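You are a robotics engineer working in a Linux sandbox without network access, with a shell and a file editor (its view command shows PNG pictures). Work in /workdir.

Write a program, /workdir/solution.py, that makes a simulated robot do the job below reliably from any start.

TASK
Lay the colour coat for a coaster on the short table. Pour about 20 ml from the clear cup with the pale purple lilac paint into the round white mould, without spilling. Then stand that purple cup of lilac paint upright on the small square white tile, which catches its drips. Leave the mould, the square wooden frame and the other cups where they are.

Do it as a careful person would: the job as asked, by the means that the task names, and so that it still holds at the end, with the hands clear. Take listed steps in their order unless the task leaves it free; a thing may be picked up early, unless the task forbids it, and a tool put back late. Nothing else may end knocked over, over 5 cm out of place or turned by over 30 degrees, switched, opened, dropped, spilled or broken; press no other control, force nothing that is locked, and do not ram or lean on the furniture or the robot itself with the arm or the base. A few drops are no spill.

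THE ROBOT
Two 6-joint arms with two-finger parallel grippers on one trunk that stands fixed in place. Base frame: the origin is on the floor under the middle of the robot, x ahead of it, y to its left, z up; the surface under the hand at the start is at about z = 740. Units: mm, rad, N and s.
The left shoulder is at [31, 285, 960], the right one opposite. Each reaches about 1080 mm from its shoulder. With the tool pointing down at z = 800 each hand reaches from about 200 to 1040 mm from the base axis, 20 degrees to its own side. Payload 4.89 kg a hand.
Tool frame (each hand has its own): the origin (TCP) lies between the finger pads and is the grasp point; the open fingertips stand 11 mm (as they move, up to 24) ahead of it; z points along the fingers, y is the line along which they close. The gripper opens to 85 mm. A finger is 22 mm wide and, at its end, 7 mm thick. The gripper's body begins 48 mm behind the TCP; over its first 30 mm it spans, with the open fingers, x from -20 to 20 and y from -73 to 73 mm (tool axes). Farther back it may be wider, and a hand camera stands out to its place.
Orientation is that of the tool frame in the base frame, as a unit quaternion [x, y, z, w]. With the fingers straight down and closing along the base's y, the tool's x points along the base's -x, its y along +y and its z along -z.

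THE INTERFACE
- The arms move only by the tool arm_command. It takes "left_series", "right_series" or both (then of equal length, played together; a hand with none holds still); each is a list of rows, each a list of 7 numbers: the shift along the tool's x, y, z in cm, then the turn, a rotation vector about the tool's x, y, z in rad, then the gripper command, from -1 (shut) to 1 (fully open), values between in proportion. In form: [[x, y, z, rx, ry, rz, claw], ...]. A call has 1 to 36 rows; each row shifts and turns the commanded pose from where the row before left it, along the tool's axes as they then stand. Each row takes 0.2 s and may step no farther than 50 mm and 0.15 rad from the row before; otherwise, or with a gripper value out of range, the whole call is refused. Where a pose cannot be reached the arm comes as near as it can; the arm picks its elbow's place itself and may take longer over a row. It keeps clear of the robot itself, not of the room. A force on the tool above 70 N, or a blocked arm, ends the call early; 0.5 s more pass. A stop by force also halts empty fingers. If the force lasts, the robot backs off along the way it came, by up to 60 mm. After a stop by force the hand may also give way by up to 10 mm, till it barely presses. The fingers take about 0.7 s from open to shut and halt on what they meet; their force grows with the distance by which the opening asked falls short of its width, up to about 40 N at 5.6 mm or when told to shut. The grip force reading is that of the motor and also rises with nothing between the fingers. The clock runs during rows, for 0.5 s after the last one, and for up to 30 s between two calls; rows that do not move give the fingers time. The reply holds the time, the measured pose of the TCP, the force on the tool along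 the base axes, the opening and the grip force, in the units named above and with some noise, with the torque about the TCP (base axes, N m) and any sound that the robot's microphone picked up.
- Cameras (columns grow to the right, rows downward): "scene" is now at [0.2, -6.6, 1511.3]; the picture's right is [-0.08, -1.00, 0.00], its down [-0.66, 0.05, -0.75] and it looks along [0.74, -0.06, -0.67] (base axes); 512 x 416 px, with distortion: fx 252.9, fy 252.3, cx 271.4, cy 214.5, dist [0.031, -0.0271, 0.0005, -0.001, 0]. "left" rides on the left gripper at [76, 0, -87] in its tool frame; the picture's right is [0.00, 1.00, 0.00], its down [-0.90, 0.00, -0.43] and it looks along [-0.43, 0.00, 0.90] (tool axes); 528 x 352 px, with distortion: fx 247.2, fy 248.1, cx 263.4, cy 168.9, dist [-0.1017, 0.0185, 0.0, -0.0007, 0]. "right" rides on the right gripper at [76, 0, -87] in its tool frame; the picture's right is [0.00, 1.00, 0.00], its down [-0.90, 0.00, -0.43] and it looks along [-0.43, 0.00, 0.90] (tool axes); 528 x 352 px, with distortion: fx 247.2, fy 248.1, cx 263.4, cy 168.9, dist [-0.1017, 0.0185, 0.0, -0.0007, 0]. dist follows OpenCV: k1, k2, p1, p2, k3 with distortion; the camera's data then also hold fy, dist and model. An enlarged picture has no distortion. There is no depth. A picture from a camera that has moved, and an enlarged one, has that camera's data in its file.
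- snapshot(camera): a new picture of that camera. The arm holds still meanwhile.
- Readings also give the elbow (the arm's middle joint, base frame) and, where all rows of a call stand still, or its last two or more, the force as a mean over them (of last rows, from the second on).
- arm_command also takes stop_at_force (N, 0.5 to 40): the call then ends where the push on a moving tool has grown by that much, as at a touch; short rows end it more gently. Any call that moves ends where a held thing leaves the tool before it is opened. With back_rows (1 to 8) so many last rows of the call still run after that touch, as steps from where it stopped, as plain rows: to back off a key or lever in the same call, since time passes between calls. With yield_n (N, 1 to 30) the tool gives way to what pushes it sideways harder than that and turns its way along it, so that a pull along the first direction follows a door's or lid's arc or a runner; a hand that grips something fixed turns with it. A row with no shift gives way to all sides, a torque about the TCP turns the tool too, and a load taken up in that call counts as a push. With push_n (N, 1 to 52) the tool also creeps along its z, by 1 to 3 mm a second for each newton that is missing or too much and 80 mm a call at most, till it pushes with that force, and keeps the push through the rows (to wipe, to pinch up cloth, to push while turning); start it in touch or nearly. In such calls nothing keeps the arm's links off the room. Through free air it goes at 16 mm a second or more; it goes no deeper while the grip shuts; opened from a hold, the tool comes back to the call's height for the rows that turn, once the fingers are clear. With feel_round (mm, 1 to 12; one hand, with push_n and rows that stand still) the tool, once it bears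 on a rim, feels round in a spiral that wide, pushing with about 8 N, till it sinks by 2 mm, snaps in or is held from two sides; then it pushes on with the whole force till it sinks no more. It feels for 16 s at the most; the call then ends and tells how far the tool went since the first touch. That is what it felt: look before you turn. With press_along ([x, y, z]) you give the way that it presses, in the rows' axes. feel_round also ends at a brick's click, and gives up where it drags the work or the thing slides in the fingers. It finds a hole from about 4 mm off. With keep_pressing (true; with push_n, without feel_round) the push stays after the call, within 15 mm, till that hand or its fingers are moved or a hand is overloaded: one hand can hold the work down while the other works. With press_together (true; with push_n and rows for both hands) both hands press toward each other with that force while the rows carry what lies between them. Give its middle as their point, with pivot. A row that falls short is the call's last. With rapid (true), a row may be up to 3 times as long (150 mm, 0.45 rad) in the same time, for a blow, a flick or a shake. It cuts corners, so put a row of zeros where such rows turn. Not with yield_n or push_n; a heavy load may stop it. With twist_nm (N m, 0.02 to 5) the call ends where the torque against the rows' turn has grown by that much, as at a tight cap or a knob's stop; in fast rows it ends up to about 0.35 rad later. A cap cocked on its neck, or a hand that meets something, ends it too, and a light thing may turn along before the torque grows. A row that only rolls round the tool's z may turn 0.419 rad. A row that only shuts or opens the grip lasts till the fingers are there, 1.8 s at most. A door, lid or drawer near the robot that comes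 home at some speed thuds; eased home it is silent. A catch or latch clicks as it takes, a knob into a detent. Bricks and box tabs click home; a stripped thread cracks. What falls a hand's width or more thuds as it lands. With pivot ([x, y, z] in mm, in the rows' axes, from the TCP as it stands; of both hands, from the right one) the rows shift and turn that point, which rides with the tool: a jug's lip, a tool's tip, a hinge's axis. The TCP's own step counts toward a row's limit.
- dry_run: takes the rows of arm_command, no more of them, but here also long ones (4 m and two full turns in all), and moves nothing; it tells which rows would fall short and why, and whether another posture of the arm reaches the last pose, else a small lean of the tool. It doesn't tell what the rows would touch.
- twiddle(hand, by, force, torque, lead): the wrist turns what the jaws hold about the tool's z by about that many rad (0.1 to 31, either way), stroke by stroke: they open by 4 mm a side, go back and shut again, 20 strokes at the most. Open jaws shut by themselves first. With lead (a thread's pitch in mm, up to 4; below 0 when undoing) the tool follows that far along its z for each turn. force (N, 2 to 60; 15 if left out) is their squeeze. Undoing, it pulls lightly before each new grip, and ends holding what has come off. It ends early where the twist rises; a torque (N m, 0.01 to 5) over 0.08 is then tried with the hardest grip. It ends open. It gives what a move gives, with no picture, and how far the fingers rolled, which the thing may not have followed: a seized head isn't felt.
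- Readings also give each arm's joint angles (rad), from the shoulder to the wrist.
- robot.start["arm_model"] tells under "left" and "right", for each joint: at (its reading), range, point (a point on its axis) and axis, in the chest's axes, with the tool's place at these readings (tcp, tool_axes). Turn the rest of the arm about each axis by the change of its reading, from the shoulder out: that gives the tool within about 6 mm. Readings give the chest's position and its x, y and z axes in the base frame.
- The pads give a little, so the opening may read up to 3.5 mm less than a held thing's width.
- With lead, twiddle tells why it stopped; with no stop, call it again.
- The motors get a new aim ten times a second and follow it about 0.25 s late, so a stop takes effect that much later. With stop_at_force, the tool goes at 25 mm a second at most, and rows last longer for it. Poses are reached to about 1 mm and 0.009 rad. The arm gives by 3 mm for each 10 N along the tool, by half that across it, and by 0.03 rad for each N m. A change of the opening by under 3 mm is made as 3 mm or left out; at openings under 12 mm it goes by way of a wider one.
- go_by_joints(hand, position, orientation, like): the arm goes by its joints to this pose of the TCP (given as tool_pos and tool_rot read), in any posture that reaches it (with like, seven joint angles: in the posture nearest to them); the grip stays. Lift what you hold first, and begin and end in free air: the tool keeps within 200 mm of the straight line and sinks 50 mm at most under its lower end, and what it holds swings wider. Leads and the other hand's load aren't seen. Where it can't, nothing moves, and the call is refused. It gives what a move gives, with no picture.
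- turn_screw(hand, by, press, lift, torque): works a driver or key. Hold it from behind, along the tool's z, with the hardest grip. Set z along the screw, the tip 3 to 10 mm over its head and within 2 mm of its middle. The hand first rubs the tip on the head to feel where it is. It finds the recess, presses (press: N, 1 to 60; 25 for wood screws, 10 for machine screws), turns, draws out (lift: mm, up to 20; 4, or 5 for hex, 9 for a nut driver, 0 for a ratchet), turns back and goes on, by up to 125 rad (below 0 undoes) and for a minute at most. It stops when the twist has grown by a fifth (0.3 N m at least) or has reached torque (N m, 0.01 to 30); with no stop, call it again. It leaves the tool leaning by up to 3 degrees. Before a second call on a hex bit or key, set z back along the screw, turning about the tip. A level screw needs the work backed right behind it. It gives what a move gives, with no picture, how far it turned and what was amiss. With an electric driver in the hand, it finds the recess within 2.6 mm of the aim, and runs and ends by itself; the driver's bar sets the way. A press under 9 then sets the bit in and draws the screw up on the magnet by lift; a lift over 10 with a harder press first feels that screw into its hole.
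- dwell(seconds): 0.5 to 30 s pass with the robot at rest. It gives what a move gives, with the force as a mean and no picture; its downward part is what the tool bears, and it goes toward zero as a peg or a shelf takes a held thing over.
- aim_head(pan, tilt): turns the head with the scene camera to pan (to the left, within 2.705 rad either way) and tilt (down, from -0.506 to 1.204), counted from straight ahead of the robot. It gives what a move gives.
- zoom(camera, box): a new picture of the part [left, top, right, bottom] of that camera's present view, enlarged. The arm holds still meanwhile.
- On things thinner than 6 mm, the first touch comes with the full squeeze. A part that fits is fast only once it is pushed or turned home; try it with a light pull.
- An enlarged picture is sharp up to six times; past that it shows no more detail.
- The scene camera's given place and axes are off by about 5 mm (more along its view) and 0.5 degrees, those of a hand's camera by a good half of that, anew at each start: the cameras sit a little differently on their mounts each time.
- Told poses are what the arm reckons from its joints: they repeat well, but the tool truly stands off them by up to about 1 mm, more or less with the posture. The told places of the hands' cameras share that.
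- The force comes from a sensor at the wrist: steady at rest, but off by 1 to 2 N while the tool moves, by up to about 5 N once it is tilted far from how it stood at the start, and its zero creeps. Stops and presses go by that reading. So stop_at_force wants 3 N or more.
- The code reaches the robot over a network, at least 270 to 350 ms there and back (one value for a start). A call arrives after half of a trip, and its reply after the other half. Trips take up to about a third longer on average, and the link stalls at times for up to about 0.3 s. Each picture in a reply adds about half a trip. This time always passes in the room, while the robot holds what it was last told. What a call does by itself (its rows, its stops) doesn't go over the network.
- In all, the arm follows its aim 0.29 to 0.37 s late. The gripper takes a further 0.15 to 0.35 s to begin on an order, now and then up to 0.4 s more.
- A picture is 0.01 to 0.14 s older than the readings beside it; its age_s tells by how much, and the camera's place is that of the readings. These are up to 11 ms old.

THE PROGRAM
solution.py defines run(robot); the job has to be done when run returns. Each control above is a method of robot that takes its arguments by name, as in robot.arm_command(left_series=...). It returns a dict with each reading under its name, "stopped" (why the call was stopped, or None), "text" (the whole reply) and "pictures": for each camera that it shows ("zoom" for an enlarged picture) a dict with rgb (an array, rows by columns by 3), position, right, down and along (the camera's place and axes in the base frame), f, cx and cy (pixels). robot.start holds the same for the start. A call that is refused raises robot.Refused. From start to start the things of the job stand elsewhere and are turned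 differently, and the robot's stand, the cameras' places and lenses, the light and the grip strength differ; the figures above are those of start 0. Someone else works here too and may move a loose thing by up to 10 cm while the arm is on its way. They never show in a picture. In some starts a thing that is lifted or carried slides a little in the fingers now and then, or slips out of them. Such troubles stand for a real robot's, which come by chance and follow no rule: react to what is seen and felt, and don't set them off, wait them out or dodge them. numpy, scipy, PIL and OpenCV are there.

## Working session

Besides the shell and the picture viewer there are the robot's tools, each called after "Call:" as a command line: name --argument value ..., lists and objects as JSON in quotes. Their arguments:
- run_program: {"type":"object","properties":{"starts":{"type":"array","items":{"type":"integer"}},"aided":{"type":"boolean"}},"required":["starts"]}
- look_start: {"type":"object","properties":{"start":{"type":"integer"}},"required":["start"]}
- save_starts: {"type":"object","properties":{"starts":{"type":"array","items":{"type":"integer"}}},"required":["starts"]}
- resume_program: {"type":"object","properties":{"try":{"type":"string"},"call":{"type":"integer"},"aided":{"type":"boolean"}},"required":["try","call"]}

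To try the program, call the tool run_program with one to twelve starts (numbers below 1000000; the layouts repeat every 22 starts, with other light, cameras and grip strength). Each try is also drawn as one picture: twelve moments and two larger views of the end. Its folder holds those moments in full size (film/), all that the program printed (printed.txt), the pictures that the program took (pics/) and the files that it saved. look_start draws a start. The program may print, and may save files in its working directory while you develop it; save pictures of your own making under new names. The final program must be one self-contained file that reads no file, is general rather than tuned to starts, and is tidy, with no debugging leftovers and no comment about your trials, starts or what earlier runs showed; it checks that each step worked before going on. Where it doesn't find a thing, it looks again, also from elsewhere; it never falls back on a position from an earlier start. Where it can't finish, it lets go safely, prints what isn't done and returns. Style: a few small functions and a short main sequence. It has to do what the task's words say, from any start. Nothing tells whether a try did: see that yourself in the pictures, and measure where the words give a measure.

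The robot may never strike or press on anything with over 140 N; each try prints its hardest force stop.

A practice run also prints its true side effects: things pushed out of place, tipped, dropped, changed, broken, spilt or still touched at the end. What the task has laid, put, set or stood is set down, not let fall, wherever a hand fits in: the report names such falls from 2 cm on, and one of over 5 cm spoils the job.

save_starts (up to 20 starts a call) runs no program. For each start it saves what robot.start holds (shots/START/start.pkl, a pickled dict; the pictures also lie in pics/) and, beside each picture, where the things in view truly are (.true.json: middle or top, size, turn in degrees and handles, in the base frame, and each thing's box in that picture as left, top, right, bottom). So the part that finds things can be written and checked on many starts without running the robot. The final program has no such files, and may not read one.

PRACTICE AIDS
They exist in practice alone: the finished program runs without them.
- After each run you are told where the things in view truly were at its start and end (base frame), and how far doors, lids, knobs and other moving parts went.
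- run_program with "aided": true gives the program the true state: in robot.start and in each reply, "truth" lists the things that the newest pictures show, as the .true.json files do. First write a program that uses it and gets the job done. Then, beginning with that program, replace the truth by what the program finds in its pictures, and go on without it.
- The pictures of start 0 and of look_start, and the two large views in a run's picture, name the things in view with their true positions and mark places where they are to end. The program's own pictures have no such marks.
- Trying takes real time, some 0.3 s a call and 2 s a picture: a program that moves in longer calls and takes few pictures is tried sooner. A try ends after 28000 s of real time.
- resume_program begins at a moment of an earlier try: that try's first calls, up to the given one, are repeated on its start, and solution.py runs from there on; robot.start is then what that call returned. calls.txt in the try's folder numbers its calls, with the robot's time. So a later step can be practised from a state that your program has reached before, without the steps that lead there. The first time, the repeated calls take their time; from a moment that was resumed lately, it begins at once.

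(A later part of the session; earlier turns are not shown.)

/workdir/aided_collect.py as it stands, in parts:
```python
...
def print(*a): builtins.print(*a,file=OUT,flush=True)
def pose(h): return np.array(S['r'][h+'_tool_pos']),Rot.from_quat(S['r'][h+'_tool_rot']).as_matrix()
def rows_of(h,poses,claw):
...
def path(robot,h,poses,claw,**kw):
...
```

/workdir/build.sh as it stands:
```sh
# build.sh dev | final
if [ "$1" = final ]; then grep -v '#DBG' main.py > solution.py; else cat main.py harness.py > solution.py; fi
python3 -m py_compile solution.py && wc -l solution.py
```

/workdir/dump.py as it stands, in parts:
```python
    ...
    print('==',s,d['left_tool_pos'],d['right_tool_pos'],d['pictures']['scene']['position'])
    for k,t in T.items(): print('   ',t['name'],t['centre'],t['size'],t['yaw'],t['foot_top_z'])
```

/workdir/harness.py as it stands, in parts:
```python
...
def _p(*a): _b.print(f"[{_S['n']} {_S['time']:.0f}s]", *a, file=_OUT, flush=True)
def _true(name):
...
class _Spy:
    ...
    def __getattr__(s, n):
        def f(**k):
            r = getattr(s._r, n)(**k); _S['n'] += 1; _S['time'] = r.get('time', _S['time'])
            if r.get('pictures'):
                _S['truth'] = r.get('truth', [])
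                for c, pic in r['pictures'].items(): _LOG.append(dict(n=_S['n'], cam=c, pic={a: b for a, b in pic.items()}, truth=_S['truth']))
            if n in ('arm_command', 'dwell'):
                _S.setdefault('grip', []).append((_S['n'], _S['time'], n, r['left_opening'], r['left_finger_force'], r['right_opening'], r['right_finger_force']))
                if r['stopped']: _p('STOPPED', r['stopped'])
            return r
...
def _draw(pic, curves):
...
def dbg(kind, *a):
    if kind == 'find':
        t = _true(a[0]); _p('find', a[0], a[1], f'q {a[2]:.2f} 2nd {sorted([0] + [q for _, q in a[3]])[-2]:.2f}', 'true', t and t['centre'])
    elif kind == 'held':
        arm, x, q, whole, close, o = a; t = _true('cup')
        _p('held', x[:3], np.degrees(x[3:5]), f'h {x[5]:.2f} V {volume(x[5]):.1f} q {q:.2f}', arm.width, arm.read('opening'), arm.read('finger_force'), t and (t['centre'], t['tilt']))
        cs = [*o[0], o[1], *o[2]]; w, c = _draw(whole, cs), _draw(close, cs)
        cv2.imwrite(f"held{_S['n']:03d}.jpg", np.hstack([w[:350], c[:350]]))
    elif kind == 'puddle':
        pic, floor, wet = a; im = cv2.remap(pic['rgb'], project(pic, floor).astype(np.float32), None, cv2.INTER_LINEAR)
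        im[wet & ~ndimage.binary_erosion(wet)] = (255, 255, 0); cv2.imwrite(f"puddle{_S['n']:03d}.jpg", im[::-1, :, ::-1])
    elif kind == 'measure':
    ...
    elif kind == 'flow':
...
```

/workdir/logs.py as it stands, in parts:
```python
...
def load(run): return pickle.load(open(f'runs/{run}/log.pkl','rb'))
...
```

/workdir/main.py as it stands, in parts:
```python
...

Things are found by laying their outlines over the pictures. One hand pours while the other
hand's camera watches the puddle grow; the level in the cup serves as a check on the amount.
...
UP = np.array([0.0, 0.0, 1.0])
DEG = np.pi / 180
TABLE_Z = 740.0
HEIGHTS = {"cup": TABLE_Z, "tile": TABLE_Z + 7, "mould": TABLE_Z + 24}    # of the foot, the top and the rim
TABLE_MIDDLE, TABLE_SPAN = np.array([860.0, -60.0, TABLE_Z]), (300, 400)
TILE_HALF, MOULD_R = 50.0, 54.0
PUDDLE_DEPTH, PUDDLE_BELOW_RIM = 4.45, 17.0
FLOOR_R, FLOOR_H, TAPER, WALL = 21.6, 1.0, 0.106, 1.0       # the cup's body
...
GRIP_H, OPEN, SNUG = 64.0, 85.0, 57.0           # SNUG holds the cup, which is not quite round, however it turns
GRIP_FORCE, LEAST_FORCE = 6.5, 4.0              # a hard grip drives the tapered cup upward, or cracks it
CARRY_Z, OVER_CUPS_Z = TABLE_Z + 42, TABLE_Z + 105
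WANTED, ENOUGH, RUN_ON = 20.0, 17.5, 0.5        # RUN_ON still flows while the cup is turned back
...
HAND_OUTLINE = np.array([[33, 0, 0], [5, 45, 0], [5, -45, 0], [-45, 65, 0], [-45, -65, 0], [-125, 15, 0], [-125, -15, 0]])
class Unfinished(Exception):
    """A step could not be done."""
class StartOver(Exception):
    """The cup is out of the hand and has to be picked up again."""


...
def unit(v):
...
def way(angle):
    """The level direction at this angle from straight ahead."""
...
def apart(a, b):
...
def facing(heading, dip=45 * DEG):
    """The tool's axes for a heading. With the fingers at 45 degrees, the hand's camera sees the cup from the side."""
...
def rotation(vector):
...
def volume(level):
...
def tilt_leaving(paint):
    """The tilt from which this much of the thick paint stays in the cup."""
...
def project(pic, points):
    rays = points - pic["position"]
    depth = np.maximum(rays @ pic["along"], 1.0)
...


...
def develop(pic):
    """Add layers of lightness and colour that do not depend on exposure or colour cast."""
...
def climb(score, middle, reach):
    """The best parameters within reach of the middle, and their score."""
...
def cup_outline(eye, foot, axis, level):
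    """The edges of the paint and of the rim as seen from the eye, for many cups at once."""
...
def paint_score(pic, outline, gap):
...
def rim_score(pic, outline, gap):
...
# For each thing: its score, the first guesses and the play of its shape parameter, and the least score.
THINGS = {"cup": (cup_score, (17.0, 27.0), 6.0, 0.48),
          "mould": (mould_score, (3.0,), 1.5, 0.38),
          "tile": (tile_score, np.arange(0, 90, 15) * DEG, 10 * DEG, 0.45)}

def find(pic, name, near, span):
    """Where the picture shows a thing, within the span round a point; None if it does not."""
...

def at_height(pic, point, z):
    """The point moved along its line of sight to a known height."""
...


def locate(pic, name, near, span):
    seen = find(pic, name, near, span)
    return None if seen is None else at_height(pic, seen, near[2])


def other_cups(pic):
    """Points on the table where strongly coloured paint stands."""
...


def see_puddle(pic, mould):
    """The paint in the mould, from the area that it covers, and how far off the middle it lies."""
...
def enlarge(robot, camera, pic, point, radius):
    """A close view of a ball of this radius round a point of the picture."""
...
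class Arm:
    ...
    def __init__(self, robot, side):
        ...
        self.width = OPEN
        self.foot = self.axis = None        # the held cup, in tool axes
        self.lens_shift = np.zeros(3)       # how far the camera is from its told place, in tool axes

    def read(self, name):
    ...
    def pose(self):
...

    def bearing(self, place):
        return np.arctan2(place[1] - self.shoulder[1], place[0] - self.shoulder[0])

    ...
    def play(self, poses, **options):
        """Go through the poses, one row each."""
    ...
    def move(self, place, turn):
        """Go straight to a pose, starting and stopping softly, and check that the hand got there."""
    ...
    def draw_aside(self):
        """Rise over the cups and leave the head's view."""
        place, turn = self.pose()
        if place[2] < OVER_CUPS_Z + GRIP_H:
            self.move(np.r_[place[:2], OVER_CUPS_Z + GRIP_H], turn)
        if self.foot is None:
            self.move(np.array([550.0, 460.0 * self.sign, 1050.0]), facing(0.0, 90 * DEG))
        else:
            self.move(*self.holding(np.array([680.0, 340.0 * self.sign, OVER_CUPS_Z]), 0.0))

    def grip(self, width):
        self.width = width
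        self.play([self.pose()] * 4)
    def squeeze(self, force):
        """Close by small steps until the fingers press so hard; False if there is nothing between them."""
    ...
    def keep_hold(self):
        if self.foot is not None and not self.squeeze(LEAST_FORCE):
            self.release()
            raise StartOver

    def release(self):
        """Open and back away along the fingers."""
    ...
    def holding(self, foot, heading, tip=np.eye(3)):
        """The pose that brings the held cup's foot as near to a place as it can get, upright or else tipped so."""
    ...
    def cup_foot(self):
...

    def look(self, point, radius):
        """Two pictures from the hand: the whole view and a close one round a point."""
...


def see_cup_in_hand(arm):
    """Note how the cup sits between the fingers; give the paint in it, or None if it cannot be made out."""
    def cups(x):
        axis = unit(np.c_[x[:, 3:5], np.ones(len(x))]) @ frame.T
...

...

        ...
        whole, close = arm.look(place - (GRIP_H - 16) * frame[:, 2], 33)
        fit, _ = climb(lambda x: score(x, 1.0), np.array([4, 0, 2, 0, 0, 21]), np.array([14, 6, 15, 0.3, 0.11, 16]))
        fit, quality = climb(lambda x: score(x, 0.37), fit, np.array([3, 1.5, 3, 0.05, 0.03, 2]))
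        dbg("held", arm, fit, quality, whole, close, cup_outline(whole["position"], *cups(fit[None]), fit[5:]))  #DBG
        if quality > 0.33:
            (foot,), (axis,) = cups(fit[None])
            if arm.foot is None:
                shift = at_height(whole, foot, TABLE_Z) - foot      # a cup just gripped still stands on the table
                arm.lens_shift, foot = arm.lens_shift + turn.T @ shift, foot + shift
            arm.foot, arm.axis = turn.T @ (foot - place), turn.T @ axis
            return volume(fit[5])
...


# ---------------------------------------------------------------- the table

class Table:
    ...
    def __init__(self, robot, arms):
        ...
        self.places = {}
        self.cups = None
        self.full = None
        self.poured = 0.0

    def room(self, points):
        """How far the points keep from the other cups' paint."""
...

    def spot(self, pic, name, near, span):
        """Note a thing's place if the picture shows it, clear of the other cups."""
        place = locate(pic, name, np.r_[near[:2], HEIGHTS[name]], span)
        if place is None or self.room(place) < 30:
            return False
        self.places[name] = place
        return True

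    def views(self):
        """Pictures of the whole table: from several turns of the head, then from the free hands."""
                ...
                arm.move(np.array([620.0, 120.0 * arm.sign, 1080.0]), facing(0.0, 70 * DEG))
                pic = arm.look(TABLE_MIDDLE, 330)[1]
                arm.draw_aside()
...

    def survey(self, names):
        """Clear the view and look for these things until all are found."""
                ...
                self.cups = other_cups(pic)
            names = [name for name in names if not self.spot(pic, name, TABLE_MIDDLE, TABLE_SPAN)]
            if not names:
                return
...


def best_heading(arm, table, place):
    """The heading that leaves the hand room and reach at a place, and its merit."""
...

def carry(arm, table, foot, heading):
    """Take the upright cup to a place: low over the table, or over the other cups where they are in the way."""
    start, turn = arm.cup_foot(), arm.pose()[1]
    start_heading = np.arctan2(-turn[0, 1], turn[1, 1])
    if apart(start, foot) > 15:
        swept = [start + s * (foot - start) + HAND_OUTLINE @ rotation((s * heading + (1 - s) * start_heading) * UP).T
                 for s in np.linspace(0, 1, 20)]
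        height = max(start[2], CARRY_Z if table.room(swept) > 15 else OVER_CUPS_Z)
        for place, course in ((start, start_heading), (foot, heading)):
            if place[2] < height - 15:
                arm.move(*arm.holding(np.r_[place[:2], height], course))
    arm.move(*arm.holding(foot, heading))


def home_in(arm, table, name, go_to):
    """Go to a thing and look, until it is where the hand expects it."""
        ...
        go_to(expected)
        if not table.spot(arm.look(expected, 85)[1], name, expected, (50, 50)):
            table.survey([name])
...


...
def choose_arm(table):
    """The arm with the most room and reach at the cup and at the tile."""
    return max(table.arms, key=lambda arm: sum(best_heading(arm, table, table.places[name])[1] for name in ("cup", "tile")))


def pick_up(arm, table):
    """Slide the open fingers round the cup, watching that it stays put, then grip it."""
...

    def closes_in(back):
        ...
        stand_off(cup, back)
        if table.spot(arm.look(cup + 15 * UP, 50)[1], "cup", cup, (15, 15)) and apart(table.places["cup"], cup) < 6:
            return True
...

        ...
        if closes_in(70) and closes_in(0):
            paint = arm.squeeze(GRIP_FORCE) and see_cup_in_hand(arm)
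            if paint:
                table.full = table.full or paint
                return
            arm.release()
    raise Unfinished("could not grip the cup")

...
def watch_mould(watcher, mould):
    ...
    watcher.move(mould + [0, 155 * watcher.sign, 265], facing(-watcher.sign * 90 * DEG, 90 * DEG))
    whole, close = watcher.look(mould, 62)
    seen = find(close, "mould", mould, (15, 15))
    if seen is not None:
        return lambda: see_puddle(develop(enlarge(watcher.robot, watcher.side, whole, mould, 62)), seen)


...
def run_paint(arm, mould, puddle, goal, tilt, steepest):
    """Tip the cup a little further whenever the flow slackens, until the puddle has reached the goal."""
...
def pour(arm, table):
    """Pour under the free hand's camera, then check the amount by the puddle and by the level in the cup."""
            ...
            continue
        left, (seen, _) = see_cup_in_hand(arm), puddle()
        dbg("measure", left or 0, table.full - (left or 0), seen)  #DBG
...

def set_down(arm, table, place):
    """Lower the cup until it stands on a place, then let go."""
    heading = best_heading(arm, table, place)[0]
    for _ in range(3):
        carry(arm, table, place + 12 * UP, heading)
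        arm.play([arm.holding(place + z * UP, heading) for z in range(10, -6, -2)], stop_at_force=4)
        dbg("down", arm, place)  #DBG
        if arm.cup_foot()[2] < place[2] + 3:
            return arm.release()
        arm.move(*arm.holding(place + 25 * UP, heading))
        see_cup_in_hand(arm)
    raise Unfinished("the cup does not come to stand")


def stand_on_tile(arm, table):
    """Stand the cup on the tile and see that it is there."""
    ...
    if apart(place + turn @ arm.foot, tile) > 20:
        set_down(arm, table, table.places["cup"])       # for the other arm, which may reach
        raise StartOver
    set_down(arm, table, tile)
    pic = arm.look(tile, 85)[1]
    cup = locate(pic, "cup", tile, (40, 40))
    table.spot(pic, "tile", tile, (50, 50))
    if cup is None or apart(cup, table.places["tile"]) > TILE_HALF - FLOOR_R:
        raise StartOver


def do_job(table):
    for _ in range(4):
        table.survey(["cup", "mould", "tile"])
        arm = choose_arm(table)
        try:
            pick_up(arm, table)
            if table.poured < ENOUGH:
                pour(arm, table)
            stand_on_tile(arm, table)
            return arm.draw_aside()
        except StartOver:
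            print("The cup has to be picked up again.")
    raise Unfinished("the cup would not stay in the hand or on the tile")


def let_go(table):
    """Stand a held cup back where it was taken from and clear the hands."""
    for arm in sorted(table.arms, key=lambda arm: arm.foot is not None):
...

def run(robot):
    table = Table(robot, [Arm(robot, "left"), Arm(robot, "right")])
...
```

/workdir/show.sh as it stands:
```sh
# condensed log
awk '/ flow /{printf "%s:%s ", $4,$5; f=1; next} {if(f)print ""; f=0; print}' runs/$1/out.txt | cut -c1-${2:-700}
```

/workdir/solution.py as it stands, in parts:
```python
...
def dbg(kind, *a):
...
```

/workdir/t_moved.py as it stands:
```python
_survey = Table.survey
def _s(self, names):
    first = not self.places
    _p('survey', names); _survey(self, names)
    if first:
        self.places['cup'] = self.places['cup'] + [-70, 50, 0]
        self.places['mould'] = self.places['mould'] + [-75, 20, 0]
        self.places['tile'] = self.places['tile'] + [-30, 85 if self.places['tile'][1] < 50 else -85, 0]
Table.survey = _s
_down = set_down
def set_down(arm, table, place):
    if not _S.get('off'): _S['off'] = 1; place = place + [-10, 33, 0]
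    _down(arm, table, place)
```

```bash
cd /workdir && python3 - <<'EOF'
import json,glob
for t in json.load(open(glob.glob('shots/3/pics/*scene.true.json')[0])) if True else []:
    pass
d=json.load(open(glob.glob('shots/3/pics/*scene.true.json')[0]))
d=d if isinstance(d,list) else list(d.values())[0]
print([ (t['name'],t.get('size'),t.get('foot_top_z')) for t in d if 'cup' not in t['name']])
s=open('main.py').read()
def rep(a,b):
    global s
    assert s.count(a)==1,(s.count(a),a)
    s=s.replace(a,b)
rep('6.0, 0.48)','6.0, 0.5)'); rep('1.5, 0.38)','1.5, 0.44)'); rep('10 * DEG, 0.45)','10 * DEG, 0.52)')
rep('''TILE_HALF, MOULD_R = 50.0, 54.0
''','''TILE_HALF, MOULD_R, FRAME_HALF, FRAME_Z = 50.0, 54.0, 100.0, TABLE_Z + 18
''')
rep('''def locate(pic, name, near, span):
    seen = find(pic, name, near, span)
    return None if seen is None else at_height(pic, seen, near[2])


''','')
rep('''def see_cup_in_hand(arm):
    """Note how the cup sits between the fingers; give the paint in it, or None if it cannot be made out."""
''','''def see_cup_in_hand(arm, ground=None):
    """Note how the cup sits between the fingers; give the paint in it, or None if it cannot be made out.

    The first cup that a hand sees standing on a known ground also corrects its camera's told place.
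    """
''')
rep('np.array([4, 0, 2, 0, 0, 21]), np.array([14, 6, 15, 0.3, 0.11, 16])','np.array([4, 0, 2, 0, 0, 22]), np.array([14, 6, 15, 0.3, 0.11, 14])')
rep('''        if quality > 0.33:
            (foot,), (axis,) = cups(fit[None])
            if arm.foot is None:
                shift = at_height(whole, foot, TABLE_Z) - foot      # a cup just gripped still stands on the table
                arm.lens_shift, foot = arm.lens_shift + turn.T @ shift, foot + shift
''','''        if quality > 0.35:
            (foot,), (axis,) = cups(fit[None])
            if ground and not arm.lens_shift.any():
                shift = at_height(whole, foot, ground) - foot
                arm.lens_shift, foot = turn.T @ shift, foot + shift
''')
rep('''        self.cups = None
        self.full = None
''','''        self.cups = None        # where the other cups' paint is
        self.home = None        # where the lilac cup was first gripped
        self.full = None        # the paint in it then
''')
rep('''    def spot(self, pic, name, near, span):
        """Note a thing's place if the picture shows it, clear of the other cups."""
        place = locate(pic, name, np.r_[near[:2], HEIGHTS[name]], span)
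        if place is None or self.room(place) < 30:
            return False
        self.places[name] = place
        return True
''','''    def height(self, name, place):
        """A thing's height there. Once it has been in the hand, the cup may stand on the tile, mould or frame."""
        if name == "cup" and self.full:
            mould = self.places["mould"]
            if apart(place, self.places["tile"]) < TILE_HALF + 10 or apart(place, mould) < MOULD_R - 10:
                return HEIGHTS["tile"]
            if np.abs(place - mould)[:2].max() < FRAME_HALF:
                return FRAME_Z
        return HEIGHTS[name]

    def spot(self, pic, name, near, span):
        """Note a thing's place if the picture shows it, clear of the other cups."""
        seen = find(pic, name, near, span)
        if seen is None:
            return False
        place = at_height(pic, seen, self.height(name, seen))
        if self.room(place) < 30:
            return False
        self.places[name] = place
        return True
''')
rep('''            names = [name for name in names if not self.spot(pic, name, TABLE_MIDDLE, TABLE_SPAN)]
''','''            names = [name for name in names if not self.spot(pic, name, np.r_[TABLE_MIDDLE[:2], HEIGHTS[name]], TABLE_SPAN)]
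''')
rep('''    """The arm with the most room and reach at the cup and at the tile."""
    return max(table.arms, key=lambda arm: sum(best_heading(arm, table, table.places[name])[1] for name in ("cup", "tile")))
''','''    """The arm with the most room and reach at the cup and at the tile."""
    return max(table.arms, key=lambda arm: sum(best_heading(arm, table, table.places[name])[1] for name in ("cup", "tile")))
''')
rep('''            paint = arm.squeeze(GRIP_FORCE) and see_cup_in_hand(arm)
            if paint:
                table.full = table.full or paint
                return
''','''            paint = arm.squeeze(GRIP_FORCE) and see_cup_in_hand(arm, ground=table.places["cup"][2])
            if paint:
                if table.full is None:
                    table.home, table.full = table.places["cup"], paint
                return
''')
a=s.index('def set_down'); b=s.index('def stand_on_tile')
s=s[:a]+'''def set_down(arm, table, place):
    """Lower the cup until it is felt to stand on a place, then let go. A touch that comes early is tried again."""
    heading = best_heading(arm, table, place)[0]
    carry(arm, table, place + 20 * UP, heading)
    for _ in range(3):
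        heights = np.arange(arm.cup_foot()[2] - place[2] - 2, -9, -2)
        arm.play([arm.holding(place + height * UP, heading) for height in heights], stop_at_force=4)
        dbg("down", arm, place)  #DBG
        if arm.cup_foot()[2] < place[2] + 3:
            break
    arm.release()


'''+s[b:]
rep('''        set_down(arm, table, table.places["cup"])       # for the other arm, which may reach
''','''        set_down(arm, table, table.home)        # for the other arm, which may reach
''')
rep('''    cup = locate(pic, "cup", tile, (40, 40))
    table.spot(pic, "tile", tile, (50, 50))
    if cup is None or apart(cup, table.places["tile"]) > TILE_HALF - FLOOR_R:
''','''    seen = all(table.spot(pic, name, tile, (50, 50)) for name in ("tile", "cup"))
    if not seen or apart(table.places["cup"], table.places["tile"]) > TILE_HALF - FLOOR_R:
''')
rep('''                set_down(arm, table, table.places["cup"])
''','''                set_down(arm, table, table.home)
''')
open('main.py','w').write(s)
EOF
sh build.sh dev; cat t_moved.py >> solution.py
```

```text
705 solution.pyTraceback (most recent call last):
  File "<stdin>", line 6, in <module>
TypeError: 'float' object is not iterable
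```

Call:
run_program --starts '[39,24]' --aided true

```text
start 39: the program ran to its end; ended at 294 s after 138 calls; force stops 0; side effects: none; picture: runs/023_start39/film.png
truly, at the start (base frame, mm): paint cup middle [721.0, -273.0, 783.0], turned 134.0 degrees; coaster mold middle [770.0, 15.0, 752.0], turned -90.0 degrees; ceramic tile middle [985.0, 48.0, 743.0], turned 0.0 degrees; paint cup middle [842.0, -313.0, 783.0], turned -25.0 degrees; paint cup middle [863.0, -239.0, 783.0], turned -141.0 degrees; paint cup middle [838.0, -381.0, 783.0], turned 9.0 degrees; painting on push pins middle [818.0, 284.0, 764.0], turned -90.0 degrees; unpinned stretcher frame middle [770.0, 15.0, 749.0], turned -90.0 degrees; paint cup middle [933.0, -226.0, 783.0], turned -38.0 degrees; paint cup middle [913.0, -402.0, 783.0], turned 83.0 degrees; paint cup middle [956.0, -296.0, 783.0], turned -105.0 degrees; paint cup middle [958.0, -155.0, 783.0], turned -163.0 degrees; painting on push pins middle [799.0, -586.0, 764.0], turned -90.0 degrees; paint cup middle [1002.0, -222.0, 783.0], turned 14.0 degrees
truly, at the end (base frame, mm): paint cup middle [972.0, 49.0, 790.0], turned 143.0 degrees; coaster mold middle [770.0, 15.0, 752.0], turned -90.0 degrees; ceramic tile middle [985.0, 48.0, 743.0], turned 0.0 degrees; painting on push pins middle [799.0, -586.0, 764.0], turned -90.0 degrees; paint cup middle [838.0, -381.0, 783.0], turned 9.0 degrees; painting on push pins middle [818.0, 284.0, 764.0], turned -90.0 degrees; paint cup middle [842.0, -313.0, 783.0], turned -25.0 degrees
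The cup has to be picked up again.
Poured about 20.3 ml; the cup stands on the tile.
18.9/0.0 38.7/20.3

start 24: the program ran to its end; ended at 305 s after 169 calls; force stops 0; side effects: none; picture: runs/023_start24/film.png
truly, at the start (base frame, mm): paint cup middle [795.0, -84.0, 783.0], turned -35.0 degrees; coaster mold middle [820.0, 115.0, 752.0], turned -90.0 degrees; ceramic tile middle [1024.0, 128.0, 743.0], turned 161.0 degrees; painting on push pins middle [868.0, 383.0, 764.0], turned -90.0 degrees; paint cup middle [892.0, -213.0, 783.0], turned -25.0 degrees; paint cup middle [888.0, -281.0, 783.0], turned 9.0 degrees; paint cup middle [914.0, -139.0, 783.0], turned -141.0 degrees; unpinned stretcher frame middle [820.0, 115.0, 749.0], turned -90.0 degrees; paint cup middle [963.0, -302.0, 783.0], turned 83.0 degrees; painting on push pins middle [849.0, -486.0, 764.0], turned -90.0 degrees
truly, at the end (base frame, mm): paint cup middle [1012.0, 127.0, 790.0], turned -25.0 degrees; coaster mold middle [820.0, 115.0, 752.0], turned -90.0 degrees; ceramic tile middle [1024.0, 128.0, 743.0], turned 161.0 degrees; painting on push pins middle [849.0, -486.0, 764.0], turned -90.0 degrees; painting on push pins middle [868.0, 383.0, 764.0], turned -90.0 degrees
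The cup has to be picked up again.
Poured about 20.0 ml; the cup stands on the tile.
-0.0/0.0 22.9/20.0
```

```bash
cd /workdir && sh show.sh 023_start39 420 | grep -v "find mould" | sed 's/stopped in row/row/; s/; the commanded.*//' | head -20; python3 -c "
import json,glob
d=json.load(open(glob.glob('shots/3/pics/*scene.true.json')[0])); print(d.keys() if isinstance(d,dict) else '')
import pickle; from logs import *
print([(t['name'],t['size'],t['foot_top_z']) for t in load('023_start39')['log'][1]['truth'] if 'cup' not in t['name']])
import cv2
f=sorted(glob.glob('runs/023_start39/held*.jpg')); print(f)
cv2.imwrite('m.png',np.vstack([cv2.imread(x) for x in f[:2]]))
"
```

```text
[0 0s] survey ['cup', 'mould', 'tile']
[5 7s] find cup [ 721.1 -255.6  748.6   25.9] q 0.69 2nd 0.27 true [721.0, -273.0, 783.0]
[5 7s] find tile [1001.6   63.0  736.6    0.0] q 0.89 2nd 0.58 true [985.0, 48.0, 743.0]
[8 21s] find cup [ 716.3 -270.4  743.7   26.3] q 0.68 2nd 0.01 true [721.0, -273.0, 783.0]
[11 25s] find cup [ 722.5 -274.0  739.2   27.2] q 0.77 2nd -0.00 true [721.0, -273.0, 783.0]
[14 29s] find cup [ 723.0 -274.2  738.8   27.3] q 0.79 2nd 0.00 true [721.0, -273.0, 783.0]
[17 32s] find cup [ 721.6 -273.6  740.7   26.8] q 0.74 2nd 0.00 true [721.0, -273.0, 783.0]
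[22 40s] held [ 2.5 -0.4 -1.7] [ 0.7 -0.2] h 26.52 V 38.7 q 0.52 57.0 61.9 11.2 ([721.0, -273.0, 783.0], 0)
[26 53s] survey ['mould']
[41 83s] held [-3.2  1.4 -9.3] [-12.9  -2.5] h 14.84 V 19.8 q 0.33 57.0 60.5 9.2 ([762.0, 54.0, 834.0], 6)
[42 83s] measure left 19.8 level 18.9 puddle 0.0
70.7:14.5(19,7) 
[54 114s] held [-11.5  -0.5  -9.2] [-13.3  -4.3] h 4.56 V 4.8 q 0.24 57.0 60.5 10.3 ([756.0, 40.0, 839.0], 19)
[57 122s] held [-11.4  -0.0 -10.0] [-13.4  -3.8] h 5.30 V 5.9 q 0.25 57.0 60.5 10.1 ([756.0, 40.0, 839.0], 19)
[60 129s] held [ -2.2   0.9 -13.7] [-9.0 -3.7] h 5.44 V 6.1 q 0.25 57.0 60.5 10.2 ([756.0, 40.0, 839.0], 19)
[62 136s] measure left 0.0 level 38.7 puddle 20.3
[67 147s] held [ -5.4   1.7 -10.8] [-10.6  -1.9] h 3.23 V 3.0 q 0.37 57.0 60.5 10.2 ([924.0, -19.0, 816.0], 19)
[69 147s] find tile [935.1 -54.8 744.6  -0.1] q 0.47 2nd 0.40 true [985.0, 48.0, 743.0]
[72 156s] held [  1.5   0.4 -12.7] [-9.6 -6.2] h 5.96 V 6.8 q 0.40 57.0 60.5 7.7 ([916.0, -33.0, 819.0], 13)
[74 156s] find tile [927.2 -49.7 751.8   0.1] q 0.34 2nd 0.27 true [985.0, 48.0, 743.0]
dict_keys(['time_s', 'things'])
[('coaster mold', [110.0, 107.0, 24.0], [740.0, 764.0]), ('ceramic tile', [100.0, 100.0, 7.0], [740.0, 747.0]), ('painting on push pins', [295.0, 295.0, 48.0], [740.0, 788.0]), ('painting on push pins', [295.0, 295.0, 48.0], [740.0, 788.0])]
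['runs/023_start39/held022.jpg', 'runs/023_start39/held041.jpg', 'runs/023_start39/held054.jpg', 'runs/023_start39/held057.jpg', 'runs/023_start39/held060.jpg', 'runs/023_start39/held067.jpg', 'runs/023_start39/held072.jpg', 'runs/023_start39/held085.jpg', 'runs/023_start39/held093.jpg', 'runs/023_start39/held098.jpg', 'runs/023_start39/held123.jpg', 'runs/023_start39/held127.jpg']
```

View /workdir/m.png

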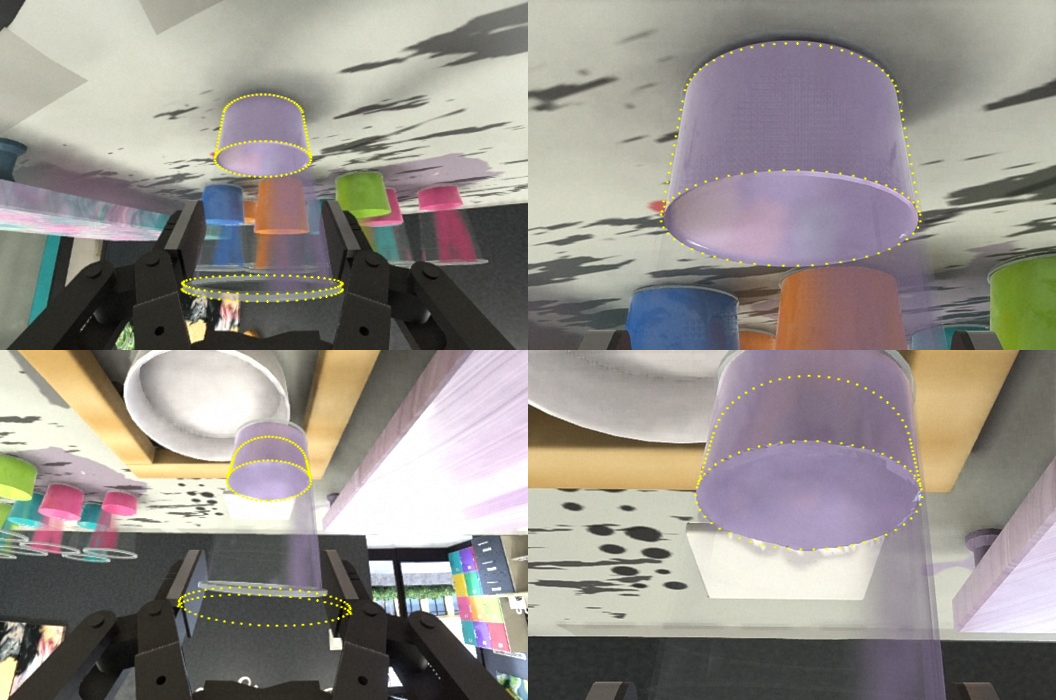

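```bash
cd /workdir && cat > ev4.py <<'EOF'
import pickle,glob,os,sys,time,numpy as np
from multiprocessing import Pool
src=''.join(l for l in open('main.py') if '#DBG' not in l); exec(src)
from logs import load
def cases():
    out=[]
    for r in sorted(glob.glob('runs/01[01]_*')+glob.glob('runs/02[23]_*')):
        r=os.path.basename(r); n=int(r.split('start')[1])
        if n>=40: continue
        d=load(r); st=pickle.load(open(f'shots/{n}/start.pkl','rb')); e={x['n']:x for x in d['log']}; last=None
        for l in open(f'runs/{r}/out.txt'):
            if ' held [' in l:
                k=int(l[1:].split()[0])
                if r=='022_start39' and k>190: continue
                side=e[k-1]['cam']; p0=st['pictures'][side]; whole,close=e[k-1]['pic'],e[k]['pic']
                R0=Rotation.from_quat(st[side+'_tool_rot']).as_matrix(); C=lambda p:np.column_stack([p['right'],p['down'],p['along']])
                turn=C(whole)@C(p0).T@R0; place=whole['position']-turn@R0.T@(np.array(p0['position'])-st[side+'_tool_pos'])
                t=eval(l[l.rindex('(['):]); out.append((r,k,place,turn,whole,close,t))
    return out
def one(c):
    r,k,place,turn,whole,close,t=c; whole=develop(whole); frame=turn@facing(0.).T
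    def cups(x):
        axis = unit(np.c_[x[:, 3:5], np.ones(len(x))]) @ frame.T
        return place + x[:, :3] @ frame.T - GRIP_H * axis, axis
    def score(x, gap):
        outline = cup_outline(whole["position"], *cups(x), x[:, 5])
        return 0.6 * paint_score(whole, outline, gap) + 0.4 * rim_score(whole, outline, gap)
    t0=time.process_time()
    exec(sys.argv[1],globals(),loc:={'score':score})
    fit,q=loc['fit'],loc['q']; (foot,),(axis,)=cups(fit[None]); fit[3:5]=np.degrees(fit[3:5])
    return r,k,fit,q,frame.T@(foot+42.5*axis-t[0]),np.degrees(np.arccos(axis[2]))-t[1],time.process_time()-t0
np.set_printoptions(precision=1,suppress=True)
with Pool() as p: R=p.map(one,cases())
E=[];Q=[]
for r,k,fit,q,err,dt,_ in R:
    base=np.median([x[4] for x in R if x[0].split('_')[1]==r.split('_')[1]],0); e=np.linalg.norm(err-base); E.append(e)
    if e>3 or abs(dt)>4 or q<0.4: print(r,k,fit,round(q,2),err-base,round(dt,1))
    else: Q.append(q)
print(len(R),'median err',np.median(E).round(2),'q',np.percentile(Q,[0,10,50])*100,'t',np.mean([x[-1] for x in R]).round(2))
EOF
OMP_NUM_THREADS=1 python3 ev4.py "
fit,_=climb(lambda x:score(x,1.5),np.array([3,0,-5,0,0,22]),np.array([17,6,22,.4,.12,14]))
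fit,q=climb(lambda x:score(x,.5),fit,np.array([3,1.5,3,.06,.03,2]))"
```

```text
multiprocessing.pool.RemoteTraceback: 
"""
Traceback (most recent call last):
  File "/workdir/ev4.py", line 29, in one
    exec(sys.argv[1],globals(),loc:={'score':score})
    ~~~~^^^^^^^^^^^^^^^^^^^^^^^^^^^^^^^^^^^^^^^^^^^^
  File "<string>", line 2, in <module>
  File "<string>", line 130, in climb
  File "<string>", line 130, in <lambda>
  File "<string>", line 2, in <lambda>
NameError: name 'score' is not defined
"""

The above exception was the direct cause of the following exception:

Traceback (most recent call last):
  File "/workdir/ev4.py", line 33, in <module>
    with Pool() as p: R=p.map(one,cases())
                        ~~~~~^^^^^^^^^^^^^
NameError: name 'score' is not defined
```

```bash
cd /workdir && sed -i "s/exec(sys.argv\[1\],globals(),loc:={'score':score})/exec(sys.argv[1],loc:=dict(globals(),score=score))/" ev4.py && OMP_NUM_THREADS=1 python3 ev4.py "
fit,_=climb(lambda x:score(x,1.5),np.array([3,0,-5,0,0,22]),np.array([17,6,22,.4,.12,14]))
fit,q=climb(lambda x:score(x,.5),fit,np.array([3,1.5,3,.06,.03,2]))" 2>&1 | tail -40
```

```text
/workdir/ev4.py:31: RuntimeWarning: invalid value encountered in arccos
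  return r,k,fit,q,frame.T@(foot+42.5*axis-t[0]),np.degrees(np.arccos(axis[2]))-t[1],time.process_time()-t0
/workdir/ev4.py:31: RuntimeWarning: invalid value encountered in arccos
  return r,k,fit,q,frame.T@(foot+42.5*axis-t[0]),np.degrees(np.arccos(axis[2]))-t[1],time.process_time()-t0
010_start20 28 [ 5.9  1.7 -1.1  5.2  0.  21.2] 0.5 [3.3 0.9 0.7] 0.7
010_start20 80 [ 8.   4.3  1.4 -4.1 -5.1 21.7] 0.48 [2.1 1.2 0.5] -5.8
010_start20 133 [ 6.6  2.4  2.6 -6.5 -4.5 14.3] 0.51 [ 2. -0.  0.] -4.6
010_start20 180 [ 8.5  2.   3.3 -4.1 -0.3 13.4] 0.5 [ 3.4  0.  -0.4] -5.4
010_start7 86 [ 2.  -3.1  9.7 -0.4  0.8 17.1] 0.39 [ 1.2 -1.1 -0.9] 0.4
010_start7 92 [ 1.8 -2.2 10.3  0.4  1.4 17.7] 0.39 [ 0.1 -0.   0.4] -0.8
011_start27 101 [ 1.3  2.7  1.   0.5  0.9 20.2] 0.39 [1.1 0.2 0.6] 1.2
011_start37 29 [ 2.3 -1.6  2.1  2.8 -0.4 23.5] 0.53 [ 3.3 -0.1  0.8] 0.8
022_start20 22 [ 2.3 -1.9 -1.1  0.8  0.1 23.5] 0.53 [-0.7 -3.2 -0.2] 0.4
022_start24 160 [ -2.6   2.1 -29.6  -8.   -4.   10.7] 0.4 [-6.1  0.2  5.2] 0.6
022_start24 163 [ -2.6   2.1 -29.5  -8.   -4.   10.7] 0.4 [-6.   0.3  5.1] 0.6
022_start24 166 [ -3.    2.  -27.9 -10.3  -3.9   7.2] 0.41 [-5.5  0.1  6.9] 2.8
022_start24 176 [ 10.5   1.3 -10.    3.6  -3.8  14.2] 0.5 [ 5.3 -0.3 -1.2] 9.5
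023_start39 85 [ 22.6   1.4 -23.1   2.7  -6.3  13. ] 0.43 [ 3.  -0.5 -2.5] 4.0
023_start39 93 [ 22.8   1.4 -17.5   4.8  -6.7  12. ] 0.52 [ 3.5 -0.5 -1.3] 6.7
023_start39 98 [ 22.4   1.7 -17.5   4.7  -6.6  13.3] 0.54 [ 3.4  0.3 -1.8] 7.2
122 median err 0.71 q [40.7 45.8 52.7] t 1.53
```

```bash
cd /workdir && OMP_NUM_THREADS=1 python3 -W ignore ev4.py "
fit,_=climb(lambda x:score(x,1.5),np.array([5,0,-10,0,0,22]),np.array([19,6,25,.45,.13,14]))
fit,q=climb(lambda x:score(x,.5),fit,np.array([3,1.5,3,.06,.03,2]))" 2>&1 | tail -22; python3 -c "
import json,glob
for f in glob.glob('shots/[1-5]/pics/*.true.json'):
    for t in json.load(open(f))['things']:
        if 'frame' in t['name']: print(t['size'],t['foot_top_z']); raise SystemExit"
cat > edit1.py <<'EOF'
s=open('main.py').read()
def rep(a,b):
    global s
    assert s.count(a)==1,(s.count(a),a)
    s=s.replace(a,b)
def between(a,b,new):
    global s
    i=s.index(a); j=s.index(b,i); s=s[:i]+new+s[j:]
rep('6.0, 0.48)','6.0, 0.5)'); rep('1.5, 0.38)','1.5, 0.44)'); rep('10 * DEG, 0.45)','10 * DEG, 0.52)')
rep('''TILE_HALF, MOULD_R = 50.0, 54.0
''','''TILE_HALF, MOULD_R, FRAME_HALF, FRAME_Z = 50.0, 54.0, 100.0, TABLE_Z + 18
''')
rep('CARRY_Z, OVER_CUPS_Z = TABLE_Z + 42,','CARRY_Z, OVER_CUPS_Z = TABLE_Z + 50,')
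rep('''    """The cup is out of the hand and has to be picked up again."""''','''    """The cup has to be picked up afresh."""''')
between('def locate(','def other_cups','')
rep('''        self.foot = self.axis = None        # the held cup, in tool axes
''','''        self.foot = self.axis = None        # the held cup, in tool axes
        self.paint = None                   # the paint in it, if it was made out at the last look
''')
between('    def look(self, point, radius):','# ---------------------------------------------------------------- the table','''    def corrected(self, pic):
        return develop(dict(pic, position=pic["position"] + self.pose()[1] @ self.lens_shift))

    def view(self):
        return self.corrected(self.robot.snapshot(camera=self.side)["pictures"][self.side])

    def look(self, point, radius, view=None):
        """A close picture from the hand, round a point of its view."""
        return self.corrected(enlarge(self.robot, self.side, view or self.view(), point, radius))

    def see_cup(self, ground=None):
        """Note how the cup sits between the fingers. The first one seen on a known ground trues the camera's place."""
        for _ in range(3):
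            (place, turn), pic = self.pose(), self.view()
            foot, axis, self.paint = find_held_cup(pic, place, turn)
            if self.paint:
                if ground and not self.lens_shift.any():
                    shift = at_height(pic, foot, ground) - foot
                    self.lens_shift, foot = turn.T @ shift, foot + shift
                self.foot, self.axis = turn.T @ (foot - place), turn.T @ axis
                return True
            self.state = self.robot.dwell(seconds=3)
            self.keep_hold()
        return False

    def bring(self, foot, heading):
        """Take the upright cup's foot straight to a place, and make good what it slides on the way."""
        for _ in range(3):
            before = self.foot
            self.move(*self.holding(foot, heading))
            if not self.see_cup() or np.linalg.norm(self.foot - before) < 7:
                return


''')
rep('''def at_height(pic, point, z):''','''def find_held_cup(pic, place, turn):
    """The foot and axis of the cup in a hand at this pose, and the paint in it (None if the fit is poor)."""
    def cups(x):
        axis = unit(np.c_[x[:, 3:5], np.ones(len(x))]) @ frame.T
        return place + x[:, :3] @ frame.T - GRIP_H * axis, axis

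    def score(x, gap):
        outline = cup_outline(pic["position"], *cups(x), x[:, 5])
        return 0.6 * paint_score(pic, outline, gap) + 0.4 * rim_score(pic, outline, gap)

    frame = turn @ facing(0.0).T
    fit, _ = climb(lambda x: score(x, 1.5), np.array([5, 0, -10, 0, 0, 22]), np.array([19, 6, 25, 0.45, 0.13, 14]))
    fit, quality = climb(lambda x: score(x, 0.5), fit, np.array([3, 1.5, 3, 0.06, 0.03, 2]))
    (foot,), (axis,) = cups(fit[None])
    dbg("held", fit, quality, pic, cup_outline(pic["position"], *cups(fit[None]), fit[5:]))  #DBG
    return foot, axis, volume(fit[5]) if quality > 0.35 else None


def at_height(pic, point, z):''')
rep('''        if place[2] < OVER_CUPS_Z + GRIP_H:
            self.move(np.r_[place[:2], OVER_CUPS_Z + GRIP_H], turn)
        if self.foot is None:
            self.move(np.array([550.0, 460.0 * self.sign, 1050.0]), facing(0.0, 90 * DEG))
        else:
            self.move(*self.holding(np.array([680.0, 340.0 * self.sign, OVER_CUPS_Z]), 0.0))
''','''        if self.foot is None:
            self.move(np.r_[place[:2], max(place[2], OVER_CUPS_Z + GRIP_H)], turn)
            self.move(np.array([550.0, 460.0 * self.sign, 1050.0]), facing(0.0, 90 * DEG))
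        else:
            self.bring(np.r_[self.cup_foot()[:2], OVER_CUPS_Z], self.heading())
            self.bring(np.array([680.0, 340.0 * self.sign, OVER_CUPS_Z]), 0.0)
''')
rep('''    def bearing(self, place):''','''    def heading(self):
        across = self.pose()[1][:, 1]
        return np.arctan2(-across[0], across[1])

    def bearing(self, place):''')
rep('''        self.cups = None
        self.full = None
''','''        self.cups = None        # where the other cups' paint is
        self.home = None        # where the lilac cup was first gripped
        self.full = None        # the paint in it then
''')
between('    def spot(self','    def views(self)','''    def height(self, name, place):
        """A thing's height there. Once it has been in the hand, the cup may stand on the tile, mould or frame."""
        if name == "cup" and self.full:
            mould = self.places["mould"]
            if apart(place, self.places["tile"]) < TILE_HALF + 10 or apart(place, mould) < MOULD_R - 10:
                return HEIGHTS["tile"]
            if np.abs(place - mould)[:2].max() < FRAME_HALF:
                return FRAME_Z
        return HEIGHTS[name]

    def spot(self, pic, name, near, span):
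        """Note a thing's place if the picture shows it, clear of the other cups."""
        seen = find(pic, name, np.r_[near[:2], max(near[2], HEIGHTS[name])], span)
        if seen is None:
            return False
        place = at_height(pic, seen, self.height(name, seen))
        if self.room(place) < 30:
            return False
        self.places[name] = place
        return True

''')
rep('arm.look(TABLE_MIDDLE, 330)[1]','arm.look(TABLE_MIDDLE, 330)')
between('def carry(','def home_in','''def carry(arm, table, foot, heading):
    """Take the upright cup to a place: low over the table, or over the other cups where they are in the way."""
    start, start_heading = arm.cup_foot(), arm.heading()
    if apart(start, foot) > 15:
        swept = [start + s * (foot - start) + HAND_OUTLINE @ rotation((s * heading + (1 - s) * start_heading) * UP).T
                 for s in np.linspace(0, 1, 20)]
        height = max(start[2], CARRY_Z if table.room(swept) > 15 else OVER_CUPS_Z)
        for place, course in ((start, start_heading), (foot, heading)):
            if place[2] < height - 15:
                arm.bring(np.r_[place[:2], height], course)
    arm.bring(foot, heading)


''')
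rep('arm.look(expected, 85)[1]','arm.look(expected, 85)')
rep('arm.look(cup + 15 * UP, 50)[1]','arm.look(cup + 15 * UP, 50)')
rep('''            paint = arm.squeeze(GRIP_FORCE) and see_cup_in_hand(arm)
            if paint:
                table.full = table.full or paint
                return
''','''            if arm.squeeze(GRIP_FORCE) and arm.see_cup(ground=table.places["cup"][2]):
                if table.full is None:
                    table.home, table.full = table.places["cup"], arm.paint
                return
''')
rep('''    whole, close = watcher.look(mould, 62)
    seen = find(close, "mould", mould, (15, 15))
    if seen is not None:
        return lambda: see_puddle(develop(enlarge(watcher.robot, watcher.side, whole, mould, 62)), seen)
''','''    view = watcher.view()
    seen = find(watcher.look(mould, 62, view), "mould", mould, (15, 15))
    if seen is not None:
        return lambda: see_puddle(watcher.look(mould, 62, view), seen)
''')
between('        left, (seen, _) = see_cup_in_hand','def do_job','''        seen, _ = puddle()
        dbg("measure", arm.paint or 0, table.full - (arm.paint or 0), seen)  #DBG
        table.poured = seen
        if go and arm.paint:
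            table.poured = np.clip(seen, table.full - arm.paint - 5, table.full - arm.paint + 5)
        if table.poured >= ENOUGH:
            return watcher.draw_aside()
        if not arm.paint or np.linalg.norm(arm.foot + GRIP_H * arm.axis) > MOST_SLIDE:
            raise StartOver
        run_paint(arm, mould, puddle, seen + WANTED - table.poured - RUN_ON,
                  tilt_leaving(table.full - seen) - 4 * DEG, tilt_leaving(table.full - WANTED) + (4 + 2 * go) * DEG)
    raise Unfinished("could not pour enough")


def set_down(arm, table, place):
    """Lower the cup until it is felt to stand on a place, then let go. A touch that comes early is tried again."""
    heading = best_heading(arm, table, place)[0]
    carry(arm, table, place + 25 * UP, heading)
    for _ in range(3):
        heights = np.arange(arm.cup_foot()[2] - place[2] - 2, -9, -2)
        arm.play([arm.holding(place + height * UP, heading) for height in heights], stop_at_force=4)
        dbg("down", arm, place)  #DBG
        if arm.cup_foot()[2] < place[2] + 3:
            break
    arm.release()


def stand_on_tile(arm, table):
    """Stand the cup on the tile and see that it is there."""
    def hover(tile):
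        heading = best_heading(arm, table, tile)[0]
        carry(arm, table, tile - 40 * way(heading) + 42 * UP, heading)

    home_in(arm, table, "tile", hover)
    tile = table.places["tile"]
    place, turn = arm.holding(tile, best_heading(arm, table, tile)[0])
    if apart(place + turn @ arm.foot, tile) > 20:
        raise StartOver     # the other arm may reach
    set_down(arm, table, tile)
    pic = arm.look(tile, 85)
    seen = all(table.spot(pic, name, tile, (50, 50)) for name in ("tile", "cup"))
    if not seen or apart(table.places["cup"], table.places["tile"]) > TILE_HALF - FLOOR_R:
        raise StartOver


def let_go(table):
    """Stand a held cup back where it was taken from and clear the hands."""
    for arm in sorted(table.arms, key=lambda arm: arm.foot is not None):
        try:
            if arm.foot is not None:
                set_down(arm, table, table.home)
            arm.draw_aside()
        except (Unfinished, StartOver, table.robot.Refused) as trouble:
            print(f"The {arm.side} hand is not clear: {trouble}")


''')
between('def do_job','def run(robot)','''def do_job(table):
    for _ in range(6):
        try:
            table.survey(["cup", "mould", "tile"])
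            arm = choose_arm(table)
            pick_up(arm, table)
            if table.poured < ENOUGH:
                pour(arm, table)
            stand_on_tile(arm, table)
            return arm.draw_aside()
        except StartOver:
            print("The cup has to be picked up again.")
            let_go(table)
    raise Unfinished("the cup would not stay in the hand or on the tile")


''')
rep('''CARRY_Z, OVER_CUPS_Z =''','''MOST_SLIDE = 11.0                               # with more, the cup is gripped afresh before it is tipped
CARRY_Z, OVER_CUPS_Z =''')
open('main.py','w').write(s)
h=open('harness.py').read()
i=h.index("    elif kind == 'held':"); j=h.index("    elif kind == 'puddle':")
h=h[:i]+'''    elif kind == 'held':
        x, q, whole, o = a; t = _true('cup'); g = _S['grip'][-1]
        _p('held', x[:3], np.degrees(x[3:5]), f'V {volume(x[5]):.1f} q {q:.2f}', g[3:5] if g[3] < g[5] else g[5:], t and (t['centre'], t['tilt']))
        cv2.imwrite(f"held{_S['n']:03d}.jpg", _draw(whole, [*o[0], o[1], *o[2]]))
'''+h[j:]
h=h.replace("pic={a: b for a, b in pic.items()}","pic=dict(pic)").replace("if r['stopped']: _p('STOPPED', r['stopped'])","if r['stopped']: _p('STOPPED', r['stopped'][11:60])")
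open('harness.py','w').write(h)
EOF
python3 edit1.py && sh build.sh dev && cat t_moved.py >> solution.py; grep -n "see_cup_in_hand\|\[1\], " main.py
```

```text
010_start20 28 [ 5.9  1.7 -1.1  5.2  0.  21.2] 0.5 [3.3 0.9 0.7] 0.8
010_start20 80 [ 8.   4.3  1.4 -4.1 -5.1 21.8] 0.48 [2.1 1.2 0.5] -5.7
010_start20 133 [ 6.5  2.4  2.6 -6.5 -4.5 14.3] 0.51 [ 2. -0.  0.] -4.6
010_start20 180 [ 8.6  2.   3.3 -4.2 -0.3 13.3] 0.5 [ 3.6  0.  -0.4] -5.4
010_start7 86 [ 2.1 -3.1  9.7 -0.4  0.8 17.1] 0.39 [ 1.2 -1.1 -1. ] 0.4
010_start7 92 [ 1.8 -2.3 10.3  0.4  1.4 17.7] 0.39 [ 0.1 -0.   0.4] -0.8
011_start27 101 [ 1.5  2.5  1.   0.5  0.8 20. ] 0.39 [1.1 0.1 0.6] 1.2
011_start37 29 [ 2.3 -1.6  2.1  2.8 -0.4 23.5] 0.53 [ 3.3 -0.1  0.7] 0.9
022_start20 22 [ 2.3 -2.  -1.1  0.8  0.  23.5] 0.53 [-0.7 -3.2 -0.2] 0.5
022_start24 176 [ 10.5   1.3 -10.    3.6  -3.8  14.2] 0.5 [ 5.2 -0.1 -1.1] 9.4
023_start39 54 [ -0.   -4.3 -22.3   6.9  -4.8   6.3] 0.32 [-16.8  -4.7   0.8] 0.7
023_start39 85 [ 26.9   0.5 -23.3   8.3  -7.4  12.9] 0.47 [ 5.3 -1.  -2.5] 9.5
023_start39 93 [ 22.9   1.4 -17.5   4.8  -6.7  12.1] 0.52 [ 3.6 -0.4 -1.4] 6.7
023_start39 98 [ 22.5   1.7 -17.5   4.8  -6.7  13.2] 0.54 [ 3.6  0.3 -1.8] 7.2
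122 median err 0.73 q [41.5 46.8 52.6] t 1.56
[200.0, 200.0, 18.0] [740.0, 758.0]
735 solution.py
272:    half = size * min(radius * pic["f"] / np.linalg.norm(point - pic["position"]) / size[1], 0.5)
302:        return np.arctan2(place[1] - self.shoulder[1], place[0] - self.shoulder[0])
```

```bash
cd /workdir && python3 - <<'EOF'
s=open('main.py').read()
def rep(a,b):
    global s
    assert s.count(a)==1,(s.count(a),a)
    s=s.replace(a,b)
rep('''            self.release()
            raise StartOver
''','''            self.release()
            raise StartOver("it slipped out of the fingers")
''')
rep('''MOST_SLIDE:
            raise StartOver
''','''MOST_SLIDE:
            raise StartOver("it has slid too far to be poured from")
''')
rep('raise StartOver     # the other arm may reach','raise StartOver("this arm does not reach the tile")')
rep('''TILE_HALF - FLOOR_R:
        raise StartOver
''','''TILE_HALF - FLOOR_R:
        raise StartOver("it is not seen wholly on the tile")
''')
rep('''        except StartOver:
            print("The cup has to be picked up again.")
''','''        except StartOver as reason:
            print(f"Picking the cup up again: {reason}.")
''')
rep('''            print(f"The {arm.side} hand is not clear: {trouble}")''','''            print(f"Trouble while clearing the {arm.side} hand: {trouble}.")''')
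open('main.py','w').write(s)
EOF
sh build.sh dev && cat t_moved.py >> solution.py
```

```text
735 solution.py
```

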